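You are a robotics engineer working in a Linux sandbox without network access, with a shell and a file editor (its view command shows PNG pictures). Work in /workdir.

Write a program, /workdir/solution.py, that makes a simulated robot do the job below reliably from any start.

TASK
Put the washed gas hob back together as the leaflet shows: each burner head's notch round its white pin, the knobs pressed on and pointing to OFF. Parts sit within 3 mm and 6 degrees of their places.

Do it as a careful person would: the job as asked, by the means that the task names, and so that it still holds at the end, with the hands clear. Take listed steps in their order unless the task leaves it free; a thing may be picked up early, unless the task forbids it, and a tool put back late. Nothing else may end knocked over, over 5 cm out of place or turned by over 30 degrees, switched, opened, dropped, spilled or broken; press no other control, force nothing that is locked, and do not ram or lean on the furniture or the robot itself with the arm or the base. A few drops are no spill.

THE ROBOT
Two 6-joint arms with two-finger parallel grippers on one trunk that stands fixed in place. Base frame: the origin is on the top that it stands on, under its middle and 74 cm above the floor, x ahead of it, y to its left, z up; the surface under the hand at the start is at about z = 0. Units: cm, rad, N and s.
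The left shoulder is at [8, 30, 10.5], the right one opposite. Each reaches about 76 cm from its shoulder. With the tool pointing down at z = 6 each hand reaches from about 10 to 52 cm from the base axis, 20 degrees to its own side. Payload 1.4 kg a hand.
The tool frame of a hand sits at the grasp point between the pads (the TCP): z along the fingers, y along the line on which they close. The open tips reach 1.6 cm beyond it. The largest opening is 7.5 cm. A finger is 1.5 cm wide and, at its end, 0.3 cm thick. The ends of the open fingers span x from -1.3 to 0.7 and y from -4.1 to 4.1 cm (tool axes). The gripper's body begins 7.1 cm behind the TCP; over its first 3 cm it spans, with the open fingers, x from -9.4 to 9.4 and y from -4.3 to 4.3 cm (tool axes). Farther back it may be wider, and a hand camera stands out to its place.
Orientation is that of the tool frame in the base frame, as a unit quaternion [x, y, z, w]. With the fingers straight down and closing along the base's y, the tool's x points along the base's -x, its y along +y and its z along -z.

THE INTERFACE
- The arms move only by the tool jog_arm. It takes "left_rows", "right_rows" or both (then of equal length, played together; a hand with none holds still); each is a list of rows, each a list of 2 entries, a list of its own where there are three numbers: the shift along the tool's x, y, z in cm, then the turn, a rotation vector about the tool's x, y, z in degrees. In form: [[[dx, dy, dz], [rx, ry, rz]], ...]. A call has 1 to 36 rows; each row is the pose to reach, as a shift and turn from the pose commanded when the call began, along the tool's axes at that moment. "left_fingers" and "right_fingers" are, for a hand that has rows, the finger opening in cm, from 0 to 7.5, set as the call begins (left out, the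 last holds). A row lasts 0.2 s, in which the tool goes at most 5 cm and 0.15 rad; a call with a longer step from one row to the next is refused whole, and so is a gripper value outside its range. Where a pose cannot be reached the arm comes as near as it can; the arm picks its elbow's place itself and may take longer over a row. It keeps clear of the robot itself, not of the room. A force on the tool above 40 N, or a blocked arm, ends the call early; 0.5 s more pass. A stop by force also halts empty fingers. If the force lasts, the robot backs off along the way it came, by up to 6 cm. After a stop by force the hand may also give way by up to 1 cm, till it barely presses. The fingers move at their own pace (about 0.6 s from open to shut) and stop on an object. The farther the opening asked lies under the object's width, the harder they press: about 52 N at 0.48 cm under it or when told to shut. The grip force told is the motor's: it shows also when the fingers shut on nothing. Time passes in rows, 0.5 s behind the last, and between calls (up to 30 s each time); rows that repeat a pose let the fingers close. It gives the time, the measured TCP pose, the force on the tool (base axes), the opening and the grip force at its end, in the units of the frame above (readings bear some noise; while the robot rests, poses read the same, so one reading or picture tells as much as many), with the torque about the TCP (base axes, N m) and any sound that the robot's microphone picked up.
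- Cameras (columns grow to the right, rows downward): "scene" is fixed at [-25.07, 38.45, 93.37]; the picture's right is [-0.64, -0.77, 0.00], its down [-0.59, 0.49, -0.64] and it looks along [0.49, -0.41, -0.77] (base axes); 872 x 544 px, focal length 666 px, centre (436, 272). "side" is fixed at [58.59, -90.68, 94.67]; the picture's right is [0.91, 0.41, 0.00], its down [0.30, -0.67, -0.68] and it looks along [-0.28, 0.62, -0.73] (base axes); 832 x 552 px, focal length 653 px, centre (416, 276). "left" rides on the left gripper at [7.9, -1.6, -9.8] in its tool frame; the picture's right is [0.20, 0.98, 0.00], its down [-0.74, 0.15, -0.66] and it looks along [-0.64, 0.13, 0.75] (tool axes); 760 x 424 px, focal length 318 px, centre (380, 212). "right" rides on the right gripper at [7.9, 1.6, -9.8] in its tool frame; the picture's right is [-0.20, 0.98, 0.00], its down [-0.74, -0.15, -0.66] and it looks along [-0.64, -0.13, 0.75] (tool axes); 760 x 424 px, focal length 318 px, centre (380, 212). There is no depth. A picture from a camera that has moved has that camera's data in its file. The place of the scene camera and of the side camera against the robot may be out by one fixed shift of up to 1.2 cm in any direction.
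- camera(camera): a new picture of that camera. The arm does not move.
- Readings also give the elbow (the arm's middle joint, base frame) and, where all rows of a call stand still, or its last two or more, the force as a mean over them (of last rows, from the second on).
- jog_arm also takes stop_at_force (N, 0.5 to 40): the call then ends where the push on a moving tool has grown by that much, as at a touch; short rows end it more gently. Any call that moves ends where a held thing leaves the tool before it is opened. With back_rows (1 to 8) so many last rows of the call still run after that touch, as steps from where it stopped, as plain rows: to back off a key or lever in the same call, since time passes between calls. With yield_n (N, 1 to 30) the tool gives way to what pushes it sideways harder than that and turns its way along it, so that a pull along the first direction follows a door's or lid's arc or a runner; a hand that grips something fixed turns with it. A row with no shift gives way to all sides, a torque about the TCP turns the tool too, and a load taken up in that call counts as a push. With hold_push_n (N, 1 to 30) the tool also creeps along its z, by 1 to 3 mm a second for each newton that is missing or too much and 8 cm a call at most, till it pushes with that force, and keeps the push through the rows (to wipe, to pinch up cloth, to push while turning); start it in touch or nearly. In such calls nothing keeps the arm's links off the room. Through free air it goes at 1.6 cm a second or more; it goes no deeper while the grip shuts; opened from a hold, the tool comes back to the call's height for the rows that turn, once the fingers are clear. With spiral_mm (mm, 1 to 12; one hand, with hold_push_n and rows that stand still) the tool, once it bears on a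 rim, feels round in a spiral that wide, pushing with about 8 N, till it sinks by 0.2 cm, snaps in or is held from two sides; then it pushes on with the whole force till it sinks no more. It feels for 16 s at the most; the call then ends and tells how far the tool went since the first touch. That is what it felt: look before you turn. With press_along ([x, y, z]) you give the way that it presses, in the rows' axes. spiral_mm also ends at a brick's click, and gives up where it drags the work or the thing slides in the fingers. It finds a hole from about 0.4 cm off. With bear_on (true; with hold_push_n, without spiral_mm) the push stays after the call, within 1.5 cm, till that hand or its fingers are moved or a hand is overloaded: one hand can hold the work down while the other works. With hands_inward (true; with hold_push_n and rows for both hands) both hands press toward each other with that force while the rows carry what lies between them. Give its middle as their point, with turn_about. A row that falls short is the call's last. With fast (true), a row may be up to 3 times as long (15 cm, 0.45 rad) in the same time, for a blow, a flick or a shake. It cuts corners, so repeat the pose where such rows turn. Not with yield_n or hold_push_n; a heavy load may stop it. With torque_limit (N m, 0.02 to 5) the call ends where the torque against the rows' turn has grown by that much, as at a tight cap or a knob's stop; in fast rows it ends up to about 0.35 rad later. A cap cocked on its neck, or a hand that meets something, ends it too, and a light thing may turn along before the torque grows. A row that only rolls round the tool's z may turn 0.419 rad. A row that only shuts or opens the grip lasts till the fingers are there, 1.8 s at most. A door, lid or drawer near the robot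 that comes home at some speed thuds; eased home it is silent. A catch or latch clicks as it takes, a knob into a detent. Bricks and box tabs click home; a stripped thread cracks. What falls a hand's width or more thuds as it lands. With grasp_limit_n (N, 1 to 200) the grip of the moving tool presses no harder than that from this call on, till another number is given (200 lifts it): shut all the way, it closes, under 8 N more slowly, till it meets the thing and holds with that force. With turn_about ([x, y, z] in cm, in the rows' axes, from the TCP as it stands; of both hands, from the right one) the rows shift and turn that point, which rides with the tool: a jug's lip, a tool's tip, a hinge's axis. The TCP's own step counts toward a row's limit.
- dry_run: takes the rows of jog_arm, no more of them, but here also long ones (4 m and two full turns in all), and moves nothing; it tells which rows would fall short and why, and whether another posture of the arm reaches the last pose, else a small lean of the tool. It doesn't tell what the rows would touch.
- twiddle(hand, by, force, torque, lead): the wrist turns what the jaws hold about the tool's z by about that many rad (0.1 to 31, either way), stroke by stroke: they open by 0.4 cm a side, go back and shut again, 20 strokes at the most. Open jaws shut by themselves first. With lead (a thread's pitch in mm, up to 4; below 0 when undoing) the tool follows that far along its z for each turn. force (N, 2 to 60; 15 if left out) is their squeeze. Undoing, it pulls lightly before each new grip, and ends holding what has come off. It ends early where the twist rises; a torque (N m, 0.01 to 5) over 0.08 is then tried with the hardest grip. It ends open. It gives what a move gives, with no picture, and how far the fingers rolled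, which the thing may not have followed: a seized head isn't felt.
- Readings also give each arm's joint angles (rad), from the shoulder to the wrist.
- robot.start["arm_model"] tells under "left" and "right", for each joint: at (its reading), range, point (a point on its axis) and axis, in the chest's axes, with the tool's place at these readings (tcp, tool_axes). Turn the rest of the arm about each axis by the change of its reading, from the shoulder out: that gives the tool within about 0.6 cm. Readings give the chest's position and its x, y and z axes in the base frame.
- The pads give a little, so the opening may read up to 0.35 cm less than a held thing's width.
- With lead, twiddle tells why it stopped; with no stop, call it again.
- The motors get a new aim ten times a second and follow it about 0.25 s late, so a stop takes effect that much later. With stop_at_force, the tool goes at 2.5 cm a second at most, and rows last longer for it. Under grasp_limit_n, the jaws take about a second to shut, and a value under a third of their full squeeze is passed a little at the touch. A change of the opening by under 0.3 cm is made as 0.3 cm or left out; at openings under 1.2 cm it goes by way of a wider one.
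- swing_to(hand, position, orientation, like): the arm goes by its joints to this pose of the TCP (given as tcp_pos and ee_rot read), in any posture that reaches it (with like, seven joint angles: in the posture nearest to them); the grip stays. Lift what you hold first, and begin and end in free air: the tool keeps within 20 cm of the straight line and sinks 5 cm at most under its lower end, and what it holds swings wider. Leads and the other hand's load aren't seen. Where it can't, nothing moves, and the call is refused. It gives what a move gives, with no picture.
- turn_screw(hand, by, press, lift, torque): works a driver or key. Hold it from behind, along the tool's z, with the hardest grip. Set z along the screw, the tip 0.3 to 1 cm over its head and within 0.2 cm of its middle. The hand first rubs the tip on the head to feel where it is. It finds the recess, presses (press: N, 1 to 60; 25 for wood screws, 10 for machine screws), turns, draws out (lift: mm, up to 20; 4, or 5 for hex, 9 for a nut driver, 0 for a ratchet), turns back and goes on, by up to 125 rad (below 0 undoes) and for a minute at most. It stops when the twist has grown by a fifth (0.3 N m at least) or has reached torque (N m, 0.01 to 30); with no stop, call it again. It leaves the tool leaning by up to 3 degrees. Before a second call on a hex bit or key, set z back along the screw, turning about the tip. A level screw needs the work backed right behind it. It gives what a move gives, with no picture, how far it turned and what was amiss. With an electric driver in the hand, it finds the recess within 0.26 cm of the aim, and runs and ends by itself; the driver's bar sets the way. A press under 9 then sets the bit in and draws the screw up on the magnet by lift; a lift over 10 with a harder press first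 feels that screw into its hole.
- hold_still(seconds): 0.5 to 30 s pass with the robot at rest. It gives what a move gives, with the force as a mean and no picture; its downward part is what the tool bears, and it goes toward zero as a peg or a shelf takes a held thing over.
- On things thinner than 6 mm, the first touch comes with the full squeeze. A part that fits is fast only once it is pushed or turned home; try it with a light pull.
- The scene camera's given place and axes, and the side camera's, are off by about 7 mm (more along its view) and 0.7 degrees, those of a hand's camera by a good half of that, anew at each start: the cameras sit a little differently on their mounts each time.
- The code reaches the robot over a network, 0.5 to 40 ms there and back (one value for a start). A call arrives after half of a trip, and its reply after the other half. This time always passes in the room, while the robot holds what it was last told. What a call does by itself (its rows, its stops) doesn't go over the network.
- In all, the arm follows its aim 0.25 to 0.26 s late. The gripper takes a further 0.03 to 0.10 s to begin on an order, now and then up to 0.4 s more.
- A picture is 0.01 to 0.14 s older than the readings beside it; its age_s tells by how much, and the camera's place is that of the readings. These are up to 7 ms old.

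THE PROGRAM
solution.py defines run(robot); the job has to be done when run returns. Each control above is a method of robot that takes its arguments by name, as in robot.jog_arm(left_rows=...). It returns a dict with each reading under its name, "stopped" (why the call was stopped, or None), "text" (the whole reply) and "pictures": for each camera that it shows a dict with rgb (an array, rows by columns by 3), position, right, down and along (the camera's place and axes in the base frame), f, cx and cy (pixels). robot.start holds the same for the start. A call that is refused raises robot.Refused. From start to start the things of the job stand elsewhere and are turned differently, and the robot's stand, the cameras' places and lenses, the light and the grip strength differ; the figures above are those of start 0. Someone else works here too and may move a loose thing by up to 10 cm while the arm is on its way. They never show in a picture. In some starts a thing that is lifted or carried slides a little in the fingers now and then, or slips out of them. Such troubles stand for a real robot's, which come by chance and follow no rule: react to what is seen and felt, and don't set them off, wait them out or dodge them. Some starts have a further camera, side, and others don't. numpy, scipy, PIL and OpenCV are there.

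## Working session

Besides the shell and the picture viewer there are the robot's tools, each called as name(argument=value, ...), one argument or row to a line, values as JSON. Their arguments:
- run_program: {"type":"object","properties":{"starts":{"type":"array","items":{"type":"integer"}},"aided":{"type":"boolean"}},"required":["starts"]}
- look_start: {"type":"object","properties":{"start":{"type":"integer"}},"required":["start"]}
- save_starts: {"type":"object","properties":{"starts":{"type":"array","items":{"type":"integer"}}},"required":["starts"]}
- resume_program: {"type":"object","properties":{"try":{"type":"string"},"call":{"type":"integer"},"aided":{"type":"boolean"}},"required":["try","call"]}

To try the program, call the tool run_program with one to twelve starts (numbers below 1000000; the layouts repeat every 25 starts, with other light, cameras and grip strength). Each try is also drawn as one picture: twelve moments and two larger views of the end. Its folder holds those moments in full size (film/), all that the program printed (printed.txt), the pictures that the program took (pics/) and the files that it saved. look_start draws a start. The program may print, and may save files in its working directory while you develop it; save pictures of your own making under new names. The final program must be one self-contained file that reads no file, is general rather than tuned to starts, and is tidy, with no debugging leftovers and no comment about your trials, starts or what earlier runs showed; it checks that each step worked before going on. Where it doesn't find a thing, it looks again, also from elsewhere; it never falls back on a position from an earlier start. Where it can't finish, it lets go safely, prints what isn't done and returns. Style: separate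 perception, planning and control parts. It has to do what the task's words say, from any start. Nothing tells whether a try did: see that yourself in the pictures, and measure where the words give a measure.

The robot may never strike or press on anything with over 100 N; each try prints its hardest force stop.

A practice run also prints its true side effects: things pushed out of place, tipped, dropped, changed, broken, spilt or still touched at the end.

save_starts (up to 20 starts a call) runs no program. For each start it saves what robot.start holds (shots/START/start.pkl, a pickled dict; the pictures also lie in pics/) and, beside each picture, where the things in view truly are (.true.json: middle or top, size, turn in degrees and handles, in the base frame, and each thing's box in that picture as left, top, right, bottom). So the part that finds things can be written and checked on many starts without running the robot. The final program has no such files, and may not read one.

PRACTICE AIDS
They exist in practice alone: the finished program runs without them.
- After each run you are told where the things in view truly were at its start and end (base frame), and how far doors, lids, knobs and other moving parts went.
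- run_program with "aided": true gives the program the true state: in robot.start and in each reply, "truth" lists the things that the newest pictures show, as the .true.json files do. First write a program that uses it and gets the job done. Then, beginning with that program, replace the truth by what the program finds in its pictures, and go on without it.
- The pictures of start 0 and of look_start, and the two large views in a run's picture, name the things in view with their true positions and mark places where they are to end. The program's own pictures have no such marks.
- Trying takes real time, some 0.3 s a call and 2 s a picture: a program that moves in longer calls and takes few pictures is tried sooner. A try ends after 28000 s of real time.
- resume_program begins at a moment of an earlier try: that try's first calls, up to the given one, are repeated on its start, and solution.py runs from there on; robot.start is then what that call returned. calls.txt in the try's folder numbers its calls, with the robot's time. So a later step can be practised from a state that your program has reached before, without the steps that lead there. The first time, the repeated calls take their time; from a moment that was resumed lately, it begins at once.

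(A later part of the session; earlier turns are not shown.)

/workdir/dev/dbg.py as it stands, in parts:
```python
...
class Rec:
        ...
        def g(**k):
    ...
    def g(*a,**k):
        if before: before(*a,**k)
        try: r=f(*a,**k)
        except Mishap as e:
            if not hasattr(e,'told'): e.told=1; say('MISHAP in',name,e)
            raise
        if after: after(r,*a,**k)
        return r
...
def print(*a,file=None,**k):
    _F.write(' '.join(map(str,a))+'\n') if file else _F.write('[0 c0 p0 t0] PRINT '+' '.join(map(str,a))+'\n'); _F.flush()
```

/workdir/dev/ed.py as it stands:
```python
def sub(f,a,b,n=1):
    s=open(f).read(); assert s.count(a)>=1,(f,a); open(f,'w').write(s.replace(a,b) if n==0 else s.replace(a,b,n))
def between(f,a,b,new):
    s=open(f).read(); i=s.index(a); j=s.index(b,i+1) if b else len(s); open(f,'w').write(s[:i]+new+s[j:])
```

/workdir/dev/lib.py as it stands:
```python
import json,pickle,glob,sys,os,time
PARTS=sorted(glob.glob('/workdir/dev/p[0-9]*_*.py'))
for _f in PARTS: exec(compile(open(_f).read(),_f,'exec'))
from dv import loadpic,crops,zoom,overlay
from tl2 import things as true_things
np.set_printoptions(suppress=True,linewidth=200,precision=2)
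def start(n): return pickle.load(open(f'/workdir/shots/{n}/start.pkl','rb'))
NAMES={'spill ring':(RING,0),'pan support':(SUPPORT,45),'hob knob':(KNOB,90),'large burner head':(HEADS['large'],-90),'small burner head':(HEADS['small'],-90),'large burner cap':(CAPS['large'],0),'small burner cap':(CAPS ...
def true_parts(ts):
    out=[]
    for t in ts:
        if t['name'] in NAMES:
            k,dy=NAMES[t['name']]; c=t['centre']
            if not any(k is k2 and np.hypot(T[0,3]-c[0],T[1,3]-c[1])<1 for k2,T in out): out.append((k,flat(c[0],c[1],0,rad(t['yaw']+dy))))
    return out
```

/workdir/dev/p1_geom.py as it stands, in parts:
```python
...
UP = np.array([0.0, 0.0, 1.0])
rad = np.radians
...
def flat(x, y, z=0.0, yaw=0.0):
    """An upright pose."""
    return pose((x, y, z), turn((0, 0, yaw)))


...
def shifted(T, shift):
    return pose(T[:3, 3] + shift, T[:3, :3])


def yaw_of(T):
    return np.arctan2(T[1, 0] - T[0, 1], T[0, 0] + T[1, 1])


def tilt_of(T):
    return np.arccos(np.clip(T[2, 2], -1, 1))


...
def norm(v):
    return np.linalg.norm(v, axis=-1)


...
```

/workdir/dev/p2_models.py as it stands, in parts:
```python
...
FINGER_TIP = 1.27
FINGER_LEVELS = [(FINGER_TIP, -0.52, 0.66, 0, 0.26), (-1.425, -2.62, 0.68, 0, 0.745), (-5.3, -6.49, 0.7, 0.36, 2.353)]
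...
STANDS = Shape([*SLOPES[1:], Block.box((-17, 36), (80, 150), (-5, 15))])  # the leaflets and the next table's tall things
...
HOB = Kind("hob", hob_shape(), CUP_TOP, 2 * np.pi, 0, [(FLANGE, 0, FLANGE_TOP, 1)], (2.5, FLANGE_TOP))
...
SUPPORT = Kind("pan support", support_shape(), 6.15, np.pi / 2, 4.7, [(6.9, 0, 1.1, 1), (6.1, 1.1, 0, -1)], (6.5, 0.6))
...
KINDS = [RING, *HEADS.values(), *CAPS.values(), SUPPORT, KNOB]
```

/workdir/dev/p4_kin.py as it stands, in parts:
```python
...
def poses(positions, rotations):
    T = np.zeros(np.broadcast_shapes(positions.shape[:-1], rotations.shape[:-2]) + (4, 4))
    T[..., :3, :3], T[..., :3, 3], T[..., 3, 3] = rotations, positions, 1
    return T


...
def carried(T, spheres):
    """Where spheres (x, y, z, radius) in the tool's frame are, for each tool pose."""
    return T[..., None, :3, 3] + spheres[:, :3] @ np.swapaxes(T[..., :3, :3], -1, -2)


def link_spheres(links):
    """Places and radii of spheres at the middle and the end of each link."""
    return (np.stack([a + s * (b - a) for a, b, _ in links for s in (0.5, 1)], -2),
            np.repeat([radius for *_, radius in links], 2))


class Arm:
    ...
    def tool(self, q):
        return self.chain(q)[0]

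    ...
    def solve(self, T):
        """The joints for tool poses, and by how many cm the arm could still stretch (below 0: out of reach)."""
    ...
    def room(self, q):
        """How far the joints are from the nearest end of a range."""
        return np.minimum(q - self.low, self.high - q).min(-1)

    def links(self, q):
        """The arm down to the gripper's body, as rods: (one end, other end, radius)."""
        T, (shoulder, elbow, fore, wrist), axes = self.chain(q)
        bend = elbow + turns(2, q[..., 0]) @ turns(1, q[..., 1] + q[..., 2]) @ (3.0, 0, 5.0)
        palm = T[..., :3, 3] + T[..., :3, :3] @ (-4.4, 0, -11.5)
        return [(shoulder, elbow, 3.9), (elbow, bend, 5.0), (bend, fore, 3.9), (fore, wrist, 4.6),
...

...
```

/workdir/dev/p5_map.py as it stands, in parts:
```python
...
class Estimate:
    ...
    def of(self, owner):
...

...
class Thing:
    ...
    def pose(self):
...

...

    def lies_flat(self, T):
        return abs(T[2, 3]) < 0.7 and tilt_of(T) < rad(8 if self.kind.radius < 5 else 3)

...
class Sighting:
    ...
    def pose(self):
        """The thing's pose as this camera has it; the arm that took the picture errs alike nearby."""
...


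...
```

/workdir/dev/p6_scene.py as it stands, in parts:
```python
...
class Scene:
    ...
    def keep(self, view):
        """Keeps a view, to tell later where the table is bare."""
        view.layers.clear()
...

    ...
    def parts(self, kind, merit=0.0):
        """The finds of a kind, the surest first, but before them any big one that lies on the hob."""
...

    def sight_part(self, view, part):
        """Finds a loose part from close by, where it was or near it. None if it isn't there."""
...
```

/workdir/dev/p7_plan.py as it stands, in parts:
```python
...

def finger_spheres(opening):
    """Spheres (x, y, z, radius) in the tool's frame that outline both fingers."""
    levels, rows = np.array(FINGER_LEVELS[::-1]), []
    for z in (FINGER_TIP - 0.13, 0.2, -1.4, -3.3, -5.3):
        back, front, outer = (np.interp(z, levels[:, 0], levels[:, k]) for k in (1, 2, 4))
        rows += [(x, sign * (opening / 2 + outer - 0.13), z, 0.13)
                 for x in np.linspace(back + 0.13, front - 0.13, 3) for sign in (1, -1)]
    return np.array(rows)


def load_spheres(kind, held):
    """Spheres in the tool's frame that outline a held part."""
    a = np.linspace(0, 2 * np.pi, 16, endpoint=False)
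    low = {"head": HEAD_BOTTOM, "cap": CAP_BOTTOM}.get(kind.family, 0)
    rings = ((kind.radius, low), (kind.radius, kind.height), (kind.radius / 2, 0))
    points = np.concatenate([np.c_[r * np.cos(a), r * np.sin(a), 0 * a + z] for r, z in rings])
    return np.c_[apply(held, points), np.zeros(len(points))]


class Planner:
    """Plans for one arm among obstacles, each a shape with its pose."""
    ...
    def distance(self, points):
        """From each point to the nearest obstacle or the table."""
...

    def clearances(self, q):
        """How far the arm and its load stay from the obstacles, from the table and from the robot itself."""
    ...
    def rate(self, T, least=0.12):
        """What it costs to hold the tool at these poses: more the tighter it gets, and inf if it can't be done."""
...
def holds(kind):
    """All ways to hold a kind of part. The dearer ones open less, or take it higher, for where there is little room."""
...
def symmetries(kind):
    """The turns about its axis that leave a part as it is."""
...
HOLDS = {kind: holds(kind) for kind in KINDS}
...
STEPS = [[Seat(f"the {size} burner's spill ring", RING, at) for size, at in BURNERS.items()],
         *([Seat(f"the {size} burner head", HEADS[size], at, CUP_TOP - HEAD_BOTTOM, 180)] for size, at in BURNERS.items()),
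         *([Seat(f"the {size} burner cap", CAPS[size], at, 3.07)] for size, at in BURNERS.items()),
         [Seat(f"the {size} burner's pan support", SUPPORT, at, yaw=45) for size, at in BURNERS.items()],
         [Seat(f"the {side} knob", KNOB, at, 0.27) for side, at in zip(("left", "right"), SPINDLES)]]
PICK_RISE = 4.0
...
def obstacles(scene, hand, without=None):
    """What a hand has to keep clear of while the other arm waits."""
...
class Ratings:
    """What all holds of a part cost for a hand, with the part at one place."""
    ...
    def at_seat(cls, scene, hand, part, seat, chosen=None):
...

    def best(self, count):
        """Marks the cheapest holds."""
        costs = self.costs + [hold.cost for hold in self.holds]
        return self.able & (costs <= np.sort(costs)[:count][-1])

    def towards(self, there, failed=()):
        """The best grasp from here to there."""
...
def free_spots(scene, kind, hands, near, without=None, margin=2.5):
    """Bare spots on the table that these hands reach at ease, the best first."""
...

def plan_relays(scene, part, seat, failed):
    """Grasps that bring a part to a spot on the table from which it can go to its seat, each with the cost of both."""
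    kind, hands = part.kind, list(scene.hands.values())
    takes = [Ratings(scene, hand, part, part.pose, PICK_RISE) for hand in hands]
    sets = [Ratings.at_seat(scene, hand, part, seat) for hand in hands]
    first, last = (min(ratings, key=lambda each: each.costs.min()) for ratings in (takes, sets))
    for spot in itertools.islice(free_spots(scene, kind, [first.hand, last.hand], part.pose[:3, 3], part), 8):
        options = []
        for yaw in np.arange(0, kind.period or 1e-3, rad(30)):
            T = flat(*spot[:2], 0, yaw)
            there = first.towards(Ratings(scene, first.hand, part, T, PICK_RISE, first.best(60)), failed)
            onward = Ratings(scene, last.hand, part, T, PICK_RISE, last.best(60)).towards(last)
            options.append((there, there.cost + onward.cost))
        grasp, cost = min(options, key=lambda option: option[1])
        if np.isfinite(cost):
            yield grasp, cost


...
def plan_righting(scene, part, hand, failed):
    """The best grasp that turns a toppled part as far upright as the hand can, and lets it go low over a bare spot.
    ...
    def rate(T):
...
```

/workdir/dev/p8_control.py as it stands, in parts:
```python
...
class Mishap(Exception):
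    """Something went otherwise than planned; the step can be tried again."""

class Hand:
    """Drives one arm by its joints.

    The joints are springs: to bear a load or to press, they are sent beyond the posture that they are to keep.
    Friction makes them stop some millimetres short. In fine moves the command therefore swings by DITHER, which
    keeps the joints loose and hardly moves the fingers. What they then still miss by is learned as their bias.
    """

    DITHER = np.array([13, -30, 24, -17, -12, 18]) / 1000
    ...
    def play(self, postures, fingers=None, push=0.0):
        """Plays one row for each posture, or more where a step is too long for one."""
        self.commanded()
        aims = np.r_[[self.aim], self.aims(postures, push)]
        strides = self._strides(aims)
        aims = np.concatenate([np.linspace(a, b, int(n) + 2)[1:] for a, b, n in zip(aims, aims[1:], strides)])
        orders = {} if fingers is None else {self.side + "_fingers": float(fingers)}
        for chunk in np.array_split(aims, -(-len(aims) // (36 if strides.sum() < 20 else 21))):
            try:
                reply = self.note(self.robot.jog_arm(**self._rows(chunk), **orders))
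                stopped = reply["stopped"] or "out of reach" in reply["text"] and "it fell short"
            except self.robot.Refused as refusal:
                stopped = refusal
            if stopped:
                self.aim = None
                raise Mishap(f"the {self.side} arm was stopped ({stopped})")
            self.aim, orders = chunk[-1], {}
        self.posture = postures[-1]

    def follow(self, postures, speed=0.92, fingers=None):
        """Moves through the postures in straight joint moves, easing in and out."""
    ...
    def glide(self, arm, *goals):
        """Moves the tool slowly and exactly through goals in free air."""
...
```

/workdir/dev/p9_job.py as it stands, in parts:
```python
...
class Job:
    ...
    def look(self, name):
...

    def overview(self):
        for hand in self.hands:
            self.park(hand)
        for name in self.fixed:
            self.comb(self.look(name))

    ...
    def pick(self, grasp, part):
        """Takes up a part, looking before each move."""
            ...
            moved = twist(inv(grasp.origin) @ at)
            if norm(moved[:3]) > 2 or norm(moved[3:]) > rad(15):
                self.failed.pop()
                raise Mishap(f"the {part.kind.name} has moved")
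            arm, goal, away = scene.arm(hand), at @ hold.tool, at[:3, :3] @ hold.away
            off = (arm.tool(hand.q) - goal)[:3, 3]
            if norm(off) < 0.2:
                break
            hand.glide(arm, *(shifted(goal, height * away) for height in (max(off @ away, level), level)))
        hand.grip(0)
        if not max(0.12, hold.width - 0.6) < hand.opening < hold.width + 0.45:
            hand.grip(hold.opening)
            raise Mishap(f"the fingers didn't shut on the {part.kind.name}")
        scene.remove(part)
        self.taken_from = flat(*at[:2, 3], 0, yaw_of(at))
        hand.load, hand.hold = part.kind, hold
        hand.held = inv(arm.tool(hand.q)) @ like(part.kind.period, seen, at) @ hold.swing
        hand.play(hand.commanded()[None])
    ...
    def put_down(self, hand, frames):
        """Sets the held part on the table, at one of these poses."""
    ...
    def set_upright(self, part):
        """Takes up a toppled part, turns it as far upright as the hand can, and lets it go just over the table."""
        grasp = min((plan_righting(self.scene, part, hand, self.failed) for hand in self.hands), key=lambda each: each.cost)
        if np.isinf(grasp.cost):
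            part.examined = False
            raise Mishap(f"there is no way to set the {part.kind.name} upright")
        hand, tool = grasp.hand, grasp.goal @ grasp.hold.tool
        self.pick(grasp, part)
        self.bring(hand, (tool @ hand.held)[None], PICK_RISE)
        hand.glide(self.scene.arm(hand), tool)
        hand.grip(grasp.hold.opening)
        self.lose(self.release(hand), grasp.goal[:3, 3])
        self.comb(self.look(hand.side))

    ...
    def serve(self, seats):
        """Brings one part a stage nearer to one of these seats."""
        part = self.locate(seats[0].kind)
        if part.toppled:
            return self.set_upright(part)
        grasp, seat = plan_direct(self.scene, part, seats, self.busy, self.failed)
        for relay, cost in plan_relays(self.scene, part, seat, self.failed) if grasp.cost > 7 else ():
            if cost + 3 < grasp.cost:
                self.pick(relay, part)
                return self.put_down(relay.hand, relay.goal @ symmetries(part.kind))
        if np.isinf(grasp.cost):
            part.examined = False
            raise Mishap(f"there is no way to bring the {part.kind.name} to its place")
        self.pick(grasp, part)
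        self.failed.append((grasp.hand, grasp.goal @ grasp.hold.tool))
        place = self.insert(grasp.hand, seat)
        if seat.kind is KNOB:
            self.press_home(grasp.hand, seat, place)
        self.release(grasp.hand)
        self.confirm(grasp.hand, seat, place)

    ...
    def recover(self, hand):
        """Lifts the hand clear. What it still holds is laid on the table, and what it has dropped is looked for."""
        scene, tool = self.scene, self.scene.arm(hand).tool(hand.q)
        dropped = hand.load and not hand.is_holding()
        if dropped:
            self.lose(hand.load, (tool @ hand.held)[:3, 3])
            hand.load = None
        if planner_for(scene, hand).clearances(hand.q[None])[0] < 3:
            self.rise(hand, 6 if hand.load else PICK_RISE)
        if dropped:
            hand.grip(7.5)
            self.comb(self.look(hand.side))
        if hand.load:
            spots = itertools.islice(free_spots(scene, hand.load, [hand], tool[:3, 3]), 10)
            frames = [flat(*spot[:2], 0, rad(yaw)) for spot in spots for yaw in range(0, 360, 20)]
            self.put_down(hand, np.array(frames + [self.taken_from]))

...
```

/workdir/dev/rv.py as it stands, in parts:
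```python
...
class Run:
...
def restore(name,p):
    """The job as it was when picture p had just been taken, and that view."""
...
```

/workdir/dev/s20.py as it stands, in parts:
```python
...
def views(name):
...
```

View /tmp/a.png

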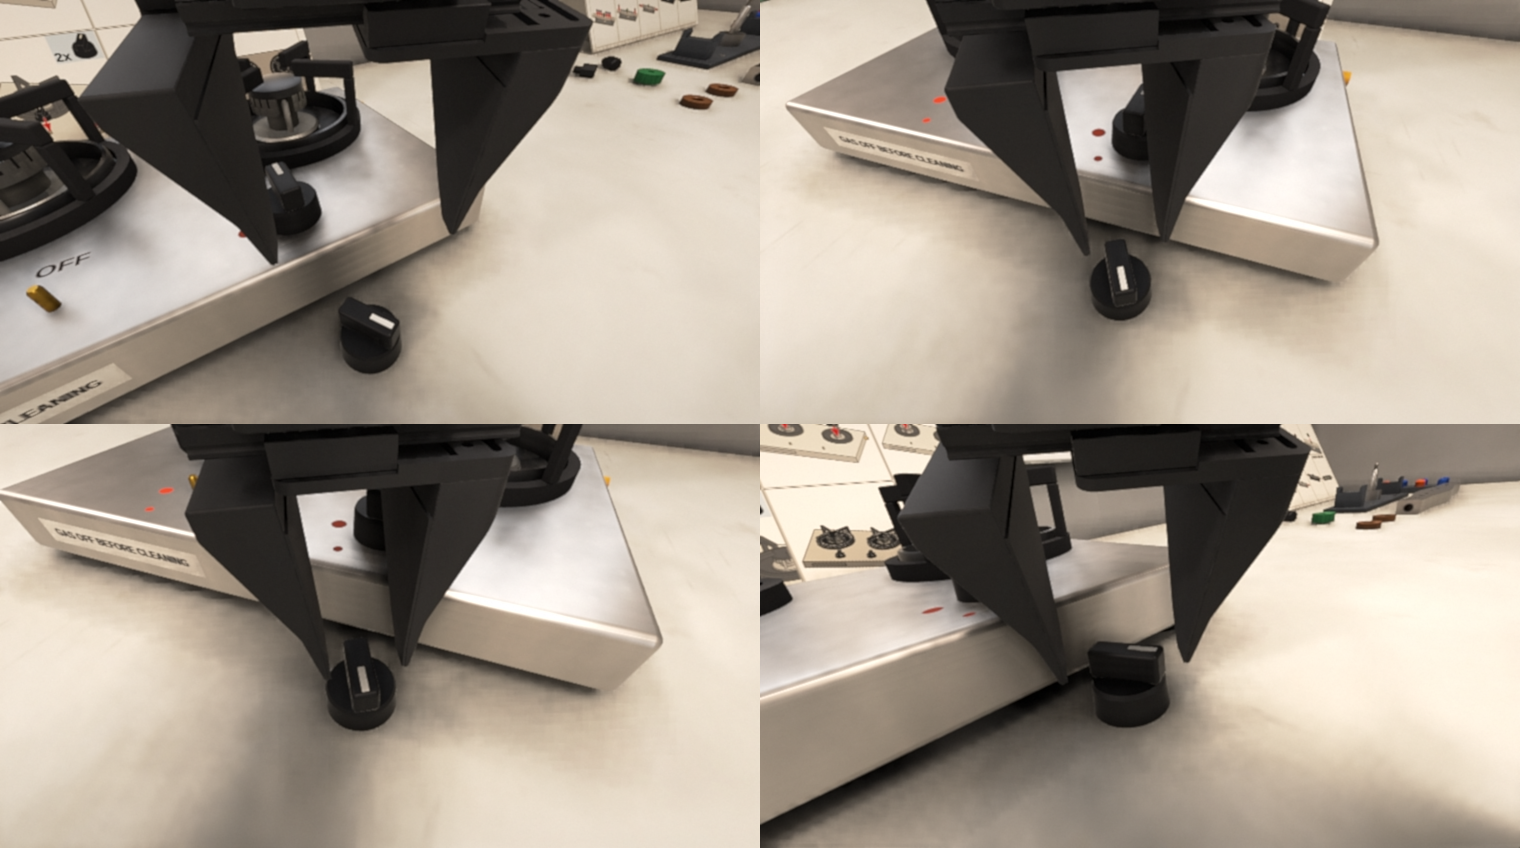

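```bash
cd /workdir/dev; cat > s31.py <<'E'
from rv import *
for name,p in (('023_start42',67),('023_start41',87)):
    j,v=restore(name,p); sc=j.scene; part=sc.parts(SUPPORT)[0]; s=sc.sight_part(v,part); print(part.pose[:3,3],np.degrees(yaw_of(part.pose)))
    for h in j.hands:
        arm=sc.arm(h); print(h.side,sc.estimate.of(h.side)[6:],np.degrees(sc.estimate.of(h.side)[:6]))
        R=Ratings(sc,h,part,part.pose,PICK_RISE); print(' able',R.able.sum(),R.costs.min())
        tools=(part.pose@symmetries(SUPPORT))@np.array([x.tool for x in HOLDS[SUPPORT]])[:,None]
        q,st=arm.solve(tools); q2,st2=arm.solve(poses(tools[...,:3,3]+4*UP,tools[...,:3,:3])); ok=(st>.7)&(st2>.7)&(arm.room(q)>.06)&(arm.room(q2)>.06)
        print(' reach',ok.sum(),st.max())
        if ok.any():
            pl=Planner(arm,obstacles(sc,h,part),2.8); c=pl.clearances(q[ok]); print(' clear',np.sort(c[0])[::-1][:6],np.sort(c[1])[::-1][:3],np.sort(c[2])[::-1][:3])
            i=c[0].argmax(); qq=q[ok][i]; links,radii=link_spheres(arm.links(qq)); P=np.r_[carried(arm.tool(qq),pl.spheres),links]; rr=np.r_[pl.spheres[:,3],radii]
            for sh,TT in pl.obstacles:
                d=sh.distance(TT,P)-rr
                if d.min()<1.5: print('   ',[k.name for k in [HOB]+KINDS if k.shape is sh],sh is STANDS,TT[:3,3],'%.2f'%d.min(),d.argmin(),len(P),P[d.argmin()])
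        print(' seats',[Ratings.at_seat(sc,h,part,s).costs.min() for s in STEPS[5]])
    print([(q.kind.name,q.pose[:2,3].round(0)) for q in sc.loose])
E
./py s31.py; ls ../runs | grep -E "start(16|17|9|11)$"
```

```text
[40.72 90.08  0.07] 17.95555190885432
left [-0.37 -0.2  -0.24 -0.   -0.03] [-0.25  1.48 -0.04 -0.54  0.68 -0.72]
 able 6 1.4396673076768398
 reach 6 4.2813719221619735
 clear [2.35 1.1  1.1  1.1  1.09 1.09] [2.35 1.1  1.1 ] [32.18 31.93 31.36]
 seats [np.float64(0.1925941819416832), np.float64(0.35602938737948486)]
right [ 0.28 -0.01 -0.17  0.   -0.02] [ 0.44  0.57  0.16  0.61 -1.32 -0.16]
 able 0 inf
 reach 0 -48.580446023927735
 seats [np.float64(inf), np.float64(14.038575127695504)]
[('pan support', array([55.,  1.])), ('pan support', array([41., 90.])), ('knob', array([ 53., 109.])), ('knob', array([22., 34.]))]
[ 78.75 -31.04   0.1 ] 30.012426038023566
left [ 1.93  0.21 -0.32  0.01 -0.01] [-0.23  0.4   0.38  3.05 -0.51 -0.79]
 able 0 inf
 reach 0 -16.680638325601223
 seats [np.float64(0.27078442072176445), np.float64(11.307149474486922)]
right [-0.88  0.05 -0.27  0.   -0.01] [ 0.37  0.12 -0.14 -2.63 -2.13  4.7 ]
 able 1 3.22386663739968
 reach 1 2.1827386146527914
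 clear [1.12] [1.12] [32.73]
 seats [np.float64(0.5205530001353197), np.float64(0.2687449212706871)]
[('knob', array([ 14., -16.])), ('pan support', array([ 79., -31.])), ('pan support', array([-8., 21.])), ('knob', array([ 35., -35.]))]
017_start11
017_start9
018_start11
018_start9
019_start16
019_start17
020_start16
020_start17
022_start11
```

```bash
cd /workdir/dev; ./sm 020 | grep -v '^ '; ./tr 020_start17 'put down'; ./tr 020_start16 'put down'; ./tr 019_start17 'put down'; ./tr 019_start16 'put down'; cat > s31.py <<'E'
from rv import *
for name,p in (('023_start42',67),('023_start41',87)):
    j,v=restore(name,p); sc=j.scene; part=sc.parts(SUPPORT)[0]; s=sc.sight_part(v,part); print(part.pose[:3,3],np.degrees(yaw_of(part.pose)))
    r=Run(name); combs=[int(l.split(' p')[1].split()[0]) for l in open(r.dir+'/trace.txt') if '] comb' in l]
    print(combs)
    for c in combs:
        if c<p:
            j2,v2=restore(name,c) if r.snaps[c-1]['hob'] is not None else (0,0); sc.views.append(v2)
    hand=j.busy
    print('spots',[s[:2] for s in itertools.islice(free_spots(sc,SUPPORT,[hand,hand],part.pose[:3,3],part),8)])
    print([(g.goal[:2,3],c) for g,c in plan_relays(sc,part,STEPS[5][0],[])])
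    sc.is_bare=lambda *a:True
    print('spots',[s[:2] for s in itertools.islice(free_spots(sc,SUPPORT,[hand,hand],part.pose[:3,3],part),8)])
    print([(g.goal[:2,3],c) for g,c in plan_relays(sc,part,STEPS[5][0],[])])
E
./py s31.py; diff <(sed -n '/^def free_spots/,/^def toppled/p' bak/v3/p7_plan.py) <(sed -n '/^def free_spots/,/^def toppled/p' p7_plan.py)
```

```text
start12 t 646 ok 10  r15.+ r15.+ r35.+ r5.+ r15.+ r15.+ r25.+ l30.+ r15.+ r10.+
start13 t 834 ok 10  r20.+ r15.+ r15v. r15.+ r10.+ r20.+ r35! l5! l5v. r20.+ l30.+! r25.+ l30.+ r25v. r10.+
start16 t 842 ok 10  l10! r20.+! r20.+ l10.+ r40v. r20.+ r20.+ r30.+ r60!v!v! r25.+ l15.+ r10.+ r10.+
start17 t 972 ok 10  l20.+ l15.+ l20.+ l20.+ l20.+ l30.+ l55...!! l25.+ r45v. l25.+ l10.+ l10.+
start18 t 735 ok 10  l25.+ l15.+ l15.+ l10.+ l25.+ l15.+ l35....+ l60!v. l25.+ l15.+ l5.+
start19 t 958 ok 3  r15.+ r15.+ r5! r15.+ r0! r30! r20!!!!!!!!!!!!!!!!!!!
start20 t 771 ok 10  r20.+ r20.+ r20.+ r10.+ r20.+ r30.+ l35.+ r30..+ r5v. r10.+ r0.+
start22 t 644 ok 10  l15.+ l15.+ l10.+ l15.+ l15.+ l30.+ l40.+ l25.+ l10.+ l5.+
[1086 c350 p106 t750] put down 4 [[32.  6.]]
[395 c180 p54 t304] put down 1 [[ 29. -51.]]
[666 c307 p90 t522] put down 109 [[ 29. -51.]]
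[684 c310 p91 t527] put down 109 [[ 29. -51.]]
[2078 c267 p82 t579] put down 4 [[41. -9.]]
[2187 c311 p92 t671] put down 73 [[14. 60.]]
[40.72 90.08  0.07] 17.95555190885432
[6, 7, 11]
spots []
[]
spots [array([14., 60.]), array([23.,  3.]), array([29.,  9.]), array([14., 51.]), array([17., -3.]), array([38.,  9.]), array([32.,  0.]), array([17.,  9.])]
[(array([14., 60.]), np.float64(12.361947435889821)), (array([23.,  3.]), np.float64(12.408094365236455)), (array([29.,  9.]), np.float64(12.51792959796239)), (array([14., 51.]), np.float64(13.87759236975968)), (array([17., -3.]), np.float64(12.256201895340528)), (array([38.,  9.]), np.float64(12.205213162579156)), (array([32.,  0.]), np.float64(12.199979263508164)), (array([17.,  9.]), np.float64(12.727079080870249))]
[ 78.75 -31.04   0.1 ] 30.012426038023566
[6, 7, 25, 77]
spots [array([ 38., -51.]), array([ 44., -45.]), array([ 47., -54.])]
[]
spots [array([ 38., -51.]), array([ 44., -45.]), array([ 23., -30.]), array([ 47., -54.]), array([ 14., -27.]), array([23., 36.])]
[(array([23., 36.]), np.float64(16.694293674509478))]
1c1
< def free_spots(scene, kind, hands, near, without=None):
---
> def free_spots(scene, kind, hands, near, without=None, margin=2.5):
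3a4
>     spots = spots[scene.on_table(spots)]
6c7,9
<     rank = np.where(room > 2.5, strain + 6 / np.maximum(room, 1) + norm(spots - near) / 30, np.inf)
---
>     x, y, _ = apply(inv(scene.hob.pose), spots).T
>     room = np.min([room, x - TABLE_FRONT - kind.radius, TABLE_SIDE - np.abs(y) - kind.radius], axis=0)
>     rank = np.where(room > margin, strain + 6 / np.maximum(room, 1) + norm(spots - near) / 30, np.inf)
32,35c35
< def like(kind, T, planned):
<     """The pose T of a part, turned by a symmetry of the part to be as near as can be to the planned one."""
<     extra = yaw_of(inv(planned) @ T)
<     return T @ flat(0, 0, 0, (wrap(extra, kind.period) if kind.period else 0) - extra)
---
> def toppled_holds(part):
```

```bash
cd /workdir/dev; cat > s32.py <<'E'
from rv import *
name,p='023_start41',87
j,v=restore(name,p); sc=j.scene; part=sc.parts(SUPPORT)[0]; s=sc.sight_part(v,part); h=j.busy
R=Ratings(sc,h,part,part.pose,PICK_RISE); i=R.costs.argmin(); hold=R.holds[i]; print(np.degrees(np.pi-tilt_of(hold.tool)),hold.tool[:3,3],hold.heading,hold.cost,hold.seating_cost)
arm=sc.arm(h); pl=Planner(arm,obstacles(sc,h,part),2.8)
for at in ((38,-51),(44,-45),(47,-54),(23,-30),(55,-35),(50,-30),(29,-51)):
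    tools=np.array([flat(*at,0,rad(y))@hold.tool for y in range(0,360,10)]); q,st=arm.solve(tools); ok=(st>.7)&(arm.room(q)>.06)
    c=pl.clearances(q); r=pl.rate(tools)+pl.rate(poses(tools[:,:3,3]+4*UP,tools[:,:3,:3]))
    print(at,ok.sum(),np.flatnonzero(ok)*10,c[0][ok],c[2][ok],r[ok])
print(arm.low,arm.high)
E
./py s32.py
```

```text
59.999999999999986 [ 6.01 -0.36  6.11] 3.141592653589793 10.858418367346939 inf
(38, -51) 15 [100 110 120 130 140 150 160 170 180 190 200 210 220 230 240] [-2.47 -1.6  -1.01 -0.39  1.05  1.05  1.05  1.05  1.05  1.05  1.05  1.05  1.05  1.05  1.05] [19.49 19.27 18.61 17.27 14.48 12.28 10.94  9.41  9.09 10.07 12.12 14.87 18.03 21.4  21.58] [ inf  inf  inf  inf 0.14 0.1  0.09 0.09 0.08 0.09 0.12 0.19 0.28 0.41 1.18]
(44, -45) 15 [110 120 130 140 150 160 170 180 190 200 210 220 230 240 250] [-3.81 -3.81 -3.81 -1.58  0.94  1.05  1.05  1.05  1.05  1.05  1.05  1.05  1.05  1.05  1.05] [21.   21.43 21.1  20.04 17.24 15.01 13.59 13.18 13.03 13.76 15.52 18.04 21.05 23.36 22.75] [ inf  inf  inf  inf 0.61 0.11 0.1  0.05 0.05 0.07 0.1  0.16 0.25 0.38 0.92]
(47, -54) 15 [100 110 120 130 140 150 160 170 180 190 200 210 220 230 240] [ 1.05  1.05  0.68 -1.42 -1.71 -0.26  1.05  1.05  1.05  1.05  1.05  1.05  1.05  1.05  1.05] [22.44 25.41 26.42 26.31 23.67 21.49 20.07 18.8  18.47 19.18 20.85 23.24 26.15 26.47 23.92] [ inf 0.5  1.21  inf  inf  inf 0.04 0.02 0.03 0.05 0.08 0.14 0.23 0.44 1.66]
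(23, -30) 3 [210 220 230] [1.05 1.05 1.05] [-4.6  -5.04 -3.99] [inf inf inf]
(55, -35) 14 [130 140 150 160 170 180 190 200 210 220 230 240 250 260] [-3.81 -3.81 -3.81 -3.81 -3.81 -3.27 -1.74 -1.74 -1.68  0.7   1.05  1.05  1.05  1.05] [24.9  27.22 27.96 26.46 24.07 22.35 21.49 21.57 22.6  24.45 26.3  27.74 27.49 25.26] [ inf  inf  inf  inf  inf  inf  inf  inf  inf 0.73 0.14 0.19 0.37 1.19]
(50, -30) 15 [130 140 150 160 170 180 190 200 210 220 230 240 250 260 270] [-3.81 -3.81 -3.81 -3.81 -3.81 -3.28 -0.34  1.05 -1.2  -0.98  0.94  1.05  1.05  1.05  1.05] [22.17 23.62 23.88 23.15 20.45 18.22 16.77 16.27 16.8  18.28 20.53 23.29 24.78 25.12 23.69] [ inf  inf  inf  inf  inf  inf  inf 0.07  inf  inf 0.54 0.18 0.24 0.38 0.99]
(29, -51) 14 [100 110 120 130 140 150 160 170 180 190 200 210 220 230] [-0.87  1.05  1.05  1.05  1.05  1.05  1.05  1.05  1.05  1.05  1.05  1.05  1.05  1.05] [13.18 12.17 11.72  8.74  6.25  4.46  2.19  1.1   1.98  4.34  7.4  10.73 14.15 17.4 ] [ inf 0.37 0.22 0.19 0.29 0.53 1.02 2.11 0.84 0.22 0.24 0.34 0.51 2.34]
[-2.58 -1.54 -1.54 -1.54 -1.54 -2.06] [3.02 2.06 1.48 1.54 1.54 2.06]
```

View /workdir/runs/023_start41/pics/000_scene.png

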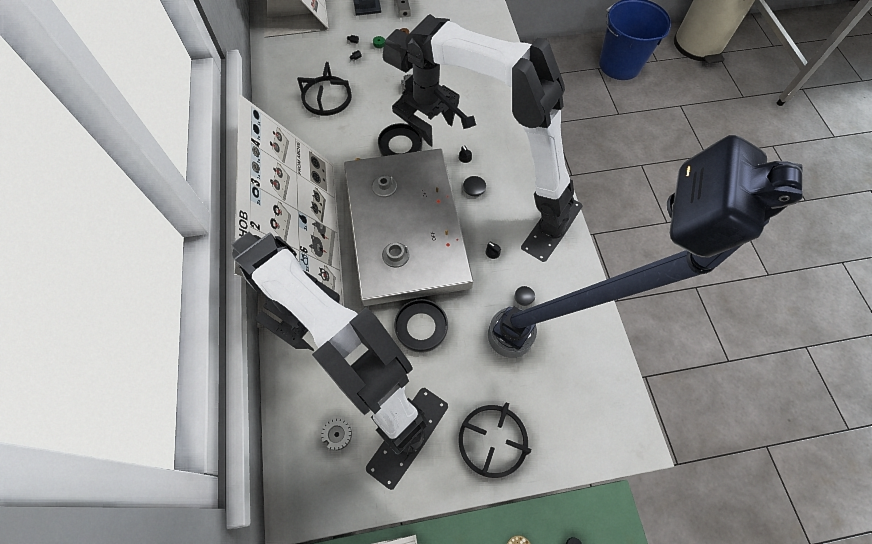

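```bash
cd /workdir/dev; cat > /tmp/e.py <<'E'
from ed import *
between('p7_plan.py','def finger_spheres','def load_spheres','''def finger_spheres(opening):
    """Spheres (x, y, z, radius) in the tool's frame that outline both fingers, and what their backs sweep as they shut."""
    levels, points, r = np.array(FINGER_LEVELS[::-1]), [], 0.13
    for k, z in enumerate((FINGER_TIP - r, 0.2, -1.4, -3.3, -5.3, -0.6, -2.35, -4.3)):
        back, front, outer = (np.interp(z, levels[:, 0], levels[:, column]) for column in (1, 2, 4))
        outer += opening / 2 - r
        points += [(x, outer, z) for x in np.linspace(back + r, front - r, 3 if k < 5 else 1)]
        points += [(back + r, y, z) for y in np.arange(outer - 1, max(opening / 2 - 1, 0), -1) if z < -1]
    return np.array([(x, sign * y, z, r) for x, y, z in points for sign in (1, -1)])


''')
between('p7_plan.py','def plan_relays','def toppled_holds','''def plan_relays(scene, part, seats, failed):
    """Grasps that bring a part to a spot on the table from which it can go to a seat, each with the cost of both legs."""
    kind, hands = part.kind, list(scene.hands.values())
    first = min((Ratings(scene, hand, part, part.pose, PICK_RISE) for hand in hands), key=Ratings.least)
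    lasts = [min((Ratings.at_seat(scene, hand, part, seat) for seat in seats), key=Ratings.least) for hand in hands]
    for last in sorted(lasts, key=lambda each: each.least() + (each.hand is not first.hand)):
        spots = free_spots(scene, kind, [first.hand, last.hand], part.pose[:3, 3], part)
        for spot in itertools.islice(spots, 8 if first.able.any() and last.able.any() else 0):
            options = []
            for yaw in np.arange(0, kind.period or 1e-3, rad(30)):
                T = flat(*spot[:2], 0, yaw)
                there = first.towards(Ratings(scene, first.hand, part, T, PICK_RISE, first.best(60)), failed)
                onward = Ratings(scene, last.hand, part, T, PICK_RISE, last.best(60)).towards(last)
                options.append((there, there.cost + onward.cost))
            grasp, cost = min(options, key=lambda option: option[1])
            if np.isfinite(cost):
                yield grasp, cost


''')
sub('p7_plan.py','''    def best(self, count):''','''    def least(self):
        return self.costs.min()

    def best(self, count):''')
sub('p8_control.py','''class Hand:''','''class Shortfall(Mishap):
    """The arm came only near to where it was sent."""


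class Hand:''')
between('p8_control.py','''                stopped = reply["stopped"] or''','''            self.aim, orders =''','''            except self.robot.Refused as refusal:
                reply = {"stopped": refusal}
            if reply["stopped"]:
                self.aim = None
                raise Mishap(f"the {self.side} arm was stopped ({reply['stopped']})")
            if "out of reach" in reply["text"]:
                self.aim = None
                raise Shortfall(f"the {self.side} arm falls short")
''')
sub('p9_job.py','''            hand.glide(arm, *(shifted(goal, height * away) for height in (max(off @ away, level), level)))
''','''            with contextlib.suppress(Shortfall):
                hand.glide(arm, *(shifted(goal, height * away) for height in (max(off @ away, level), level)))
        if norm((arm.tool(hand.q) - goal)[:3, 3]) > 0.65:
            raise Mishap(f"the fingers don't get round the {part.kind.name}")
''')
sub('p9_job.py','''    def overview(self):''','''    def glance(self):
        """Takes fresh views of the table, to tell where it is bare by now."""
        for name in self.fixed:
            self.scene.keep(self.look(name))

    def overview(self):''')
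between('p9_job.py','''        for relay, cost in plan_relays''','''        self.pick(grasp, part)
        self.failed.append((grasp.hand''','''        if grasp.cost > 7:
            self.glance()
            for relay, cost in plan_relays(self.scene, part, seats, self.failed):
                if cost + 3 < grasp.cost:
                    self.pick(relay, part)
                    return self.put_down(relay.hand, relay.goal @ symmetries(part.kind))
        if np.isinf(grasp.cost):
            part.defer()
            raise Mishap(f"there is no way to bring the {part.kind.name} to its place")
''')
sub('p9_job.py','''        grasp = min((plan_righting(''','''        self.glance()
        grasp = min((plan_righting(''')
sub('p9_job.py','''            part.examined = False
            raise Mishap(f"there is no way to set''','''            part.defer()
            raise Mishap(f"there is no way to set''')
sub('p9_job.py','''        if hand.load:
            spots = itertools''','''        if hand.load:
            self.glance()
            spots = itertools''')
sub('p5_map.py','''    def lies_flat(self, T):''','''    def defer(self):
        """Lets other finds of its kind go first. Before its next turn, the table and the part are looked at afresh."""
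        self.merit, self.examined = 0.5, False

    def lies_flat(self, T):''')
E
./py /tmp/e.py; sed -i 's/STEPS\[5\]\[0\]/STEPS[5]/g' s31.py; time ./py s31.py | cut -c1-220; ./py s30.py | grep -v "^  hob"; ./py -c "
from lib import *
print(len(finger_spheres(3.1)),len(finger_spheres(0.3)))"; ./py rv.py 023_start26 hob 25 26; grep -A12 "c83 \|c84 \|c85 " ../runs/023_start26/trace.txt | head -20 | cut -c1-150
```

```text
[40.72 90.08  0.07] 17.95555190885432
[6, 7, 11]
spots []
[]
spots [array([14., 60.]), array([23.,  3.]), array([29.,  9.]), array([14., 51.]), array([17., -3.]), array([38.,  9.]), array([32.,  0.]), array([17.,  9.])]
[(array([14., 60.]), np.float64(12.361947435889821)), (array([23.,  3.]), np.float64(12.408094365236455)), (array([29.,  9.]), np.float64(12.51792959796239)), (array([14., 51.]), np.float64(13.87759236975968)), (array([1
[ 78.75 -31.04   0.1 ] 30.012426038023566
[6, 7, 25, 77]
spots [array([ 38., -51.]), array([ 44., -45.]), array([ 47., -54.])]
[(array([ 38., -51.]), np.float64(15.348521553596663)), (array([ 44., -45.]), np.float64(15.347847384128448)), (array([ 47., -54.]), np.float64(15.650667193535227))]
spots [array([ 38., -51.]), array([ 44., -45.]), array([ 23., -30.]), array([ 47., -54.]), array([ 14., -27.]), array([23., 36.])]
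[(array([ 38., -51.]), np.float64(15.348521553596663)), (array([ 44., -45.]), np.float64(15.347847384128448)), (array([ 47., -54.]), np.float64(15.650667193535227)), (array([23., 36.]), np.float64(31.024795649904867)), (
119 tool [ 22.86 -28.68   6.93] x [-0.87 -0.49  0.  ] z [-0.   -0.01 -1.  ] q [ 0.15 -0.19  0.65  1.16  0.06 -0.4 ] cmd [ 0.16 -0.19  0.64  1.16  0.07 -0.4 ] clear (array([1.38]), array([5.65]), array([2.39]))
    ['hob'] [ 38.94 -21.29   5.  ] 1.77 [-1.22 -1.87  0.2   0.13] [ 24.85 -29.71   6.74]
    ['knob'] [ 30.21 -27.28   5.27] 1.38 [-3.41 -2.55 -2.35  0.13] [ 27.09 -29.2    9.28]
120 tool [ 23.13 -28.42   4.41] x [-0.87 -0.5  -0.01] z [ 0.02 -0.   -1.  ] q [ 0.16 -0.17  0.73  1.04  0.06 -0.39] cmd [ 0.17 -0.13  0.77  0.98  0.07 -0.39] clear (array([0.61]), array([3.11]), array([1.29]))
    ['hob'] [ 38.94 -21.3    5.  ] 0.71 [-1.85 -2.02 -0.6   0.13] [ 25.72 -29.25   5.05]
    ['knob'] [ 30.22 -27.28   5.27] 0.61 [-5.36 -1.36 -4.3   0.13] [ 28.38 -26.92   8.79]
122 tool [ 23.04 -28.52   4.16] x [-0.87 -0.5  -0.01] z [ 0.01 -0.01 -1.  ] q [ 0.16 -0.17  0.74  1.03  0.06 -0.39] cmd [ 0.16 -0.13  0.77  0.98  0.07 -0.39] clear (array([0.32]), array([2.86]), array([1.19]))
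    ['hob'] [ 38.94 -21.3    5.  ] 0.64 [-2.47 -2.15 -1.4   0.13] [ 26.24 -29.14   5.6 ]
    ['knob'] [ 30.22 -27.28   5.27] 0.32 [-5.36 -1.35 -4.3   0.13] [ 28.31 -26.97   8.51]
126 tool [ 23.37 -29.59   3.24] x [-0.78  0.47 -0.41] z [ 0.36 -0.21 -0.91] q [ 0.1  -0.54  1.02  0.79 -0.18  0.57] cmd [ 0.1  -0.5   1.07  0.71 -0.2   0.57] clear (array([0.3]), array([1.83]), array([3.01]))
    ['hob'] [ 38.95 -21.3    5.  ] 0.30 [-1.85  3.01 -0.6   0.13] [ 26.15 -27.77   4.58]
    ['knob'] [ 30.23 -27.28   5.27] 0.86 [-4.36  3.93 -3.3   0.13] [ 27.62 -27.61   8.08]
54 46
[252 c83 p25 t123]     measure sc 0.75 n 159 sur 0.9 dbt 0.15 (-0.05 -0.13 0.02 | -0.2 -0.1 -0.0)
[252 c83 p25 t123]   held vs plan (-0.06 -0.12 -0.03 | -0.5 -0.0 -0.2) width 0.32
[252 c83 p25 t123] insert the small burner's spill ring
[256 c86 p26 t126]     hob None
[256 c86 p26 t126]     measure sc 0.77 n 159 sur 0.3 dbt 0.15 (0.01 0.01 -0.03 | -0.1 0.1 0.0)
[256 c86 p26 t126] MISHAP in gauge the hob doesn't show well
[0 c0 p0 t0] PRINT Trying again: the hob doesn't show well.
[256 c86 p26 t126] RECOVER right spill ring w 0.32 at [ 41.57 -36.75  11.47]
[258 c87 p26 t128] put down 73 [[ 26. -54.]]
[265 c90 p27 t133]     measure sc 0.72 n 159 sur 0.2 dbt 0.15 (-0.01 -0.01 -0.01 | -0.2 -0.1 -0.0)
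[265 c90 p27 t133]   bear down 1
[279 c97 p27 t152] === serve the large burner's spill ring rss 264 cpu 26
[279 c97 p27 t152] engage right [ 0.74  0.51 -0.07 -2.   -3.79  2.71] [-0.28  0.17 -0.25  0.   -0.02]
[282 c100 p28 t154]   watch spill ring sc 0.77 n 219 sur 0.4 dbt 3.05 (16.95 8.91 -0.04 | 0.0 0.1 60.0) in tool (-1.84 0.32 9.67 | 2
[283 c100 p28 t154] pick right cost 0.9 lean 15 at [-0.01  5.78  1.95] open 2.2
real	0m8.947s
user	0m10.225s
sys	0m0.161s
```

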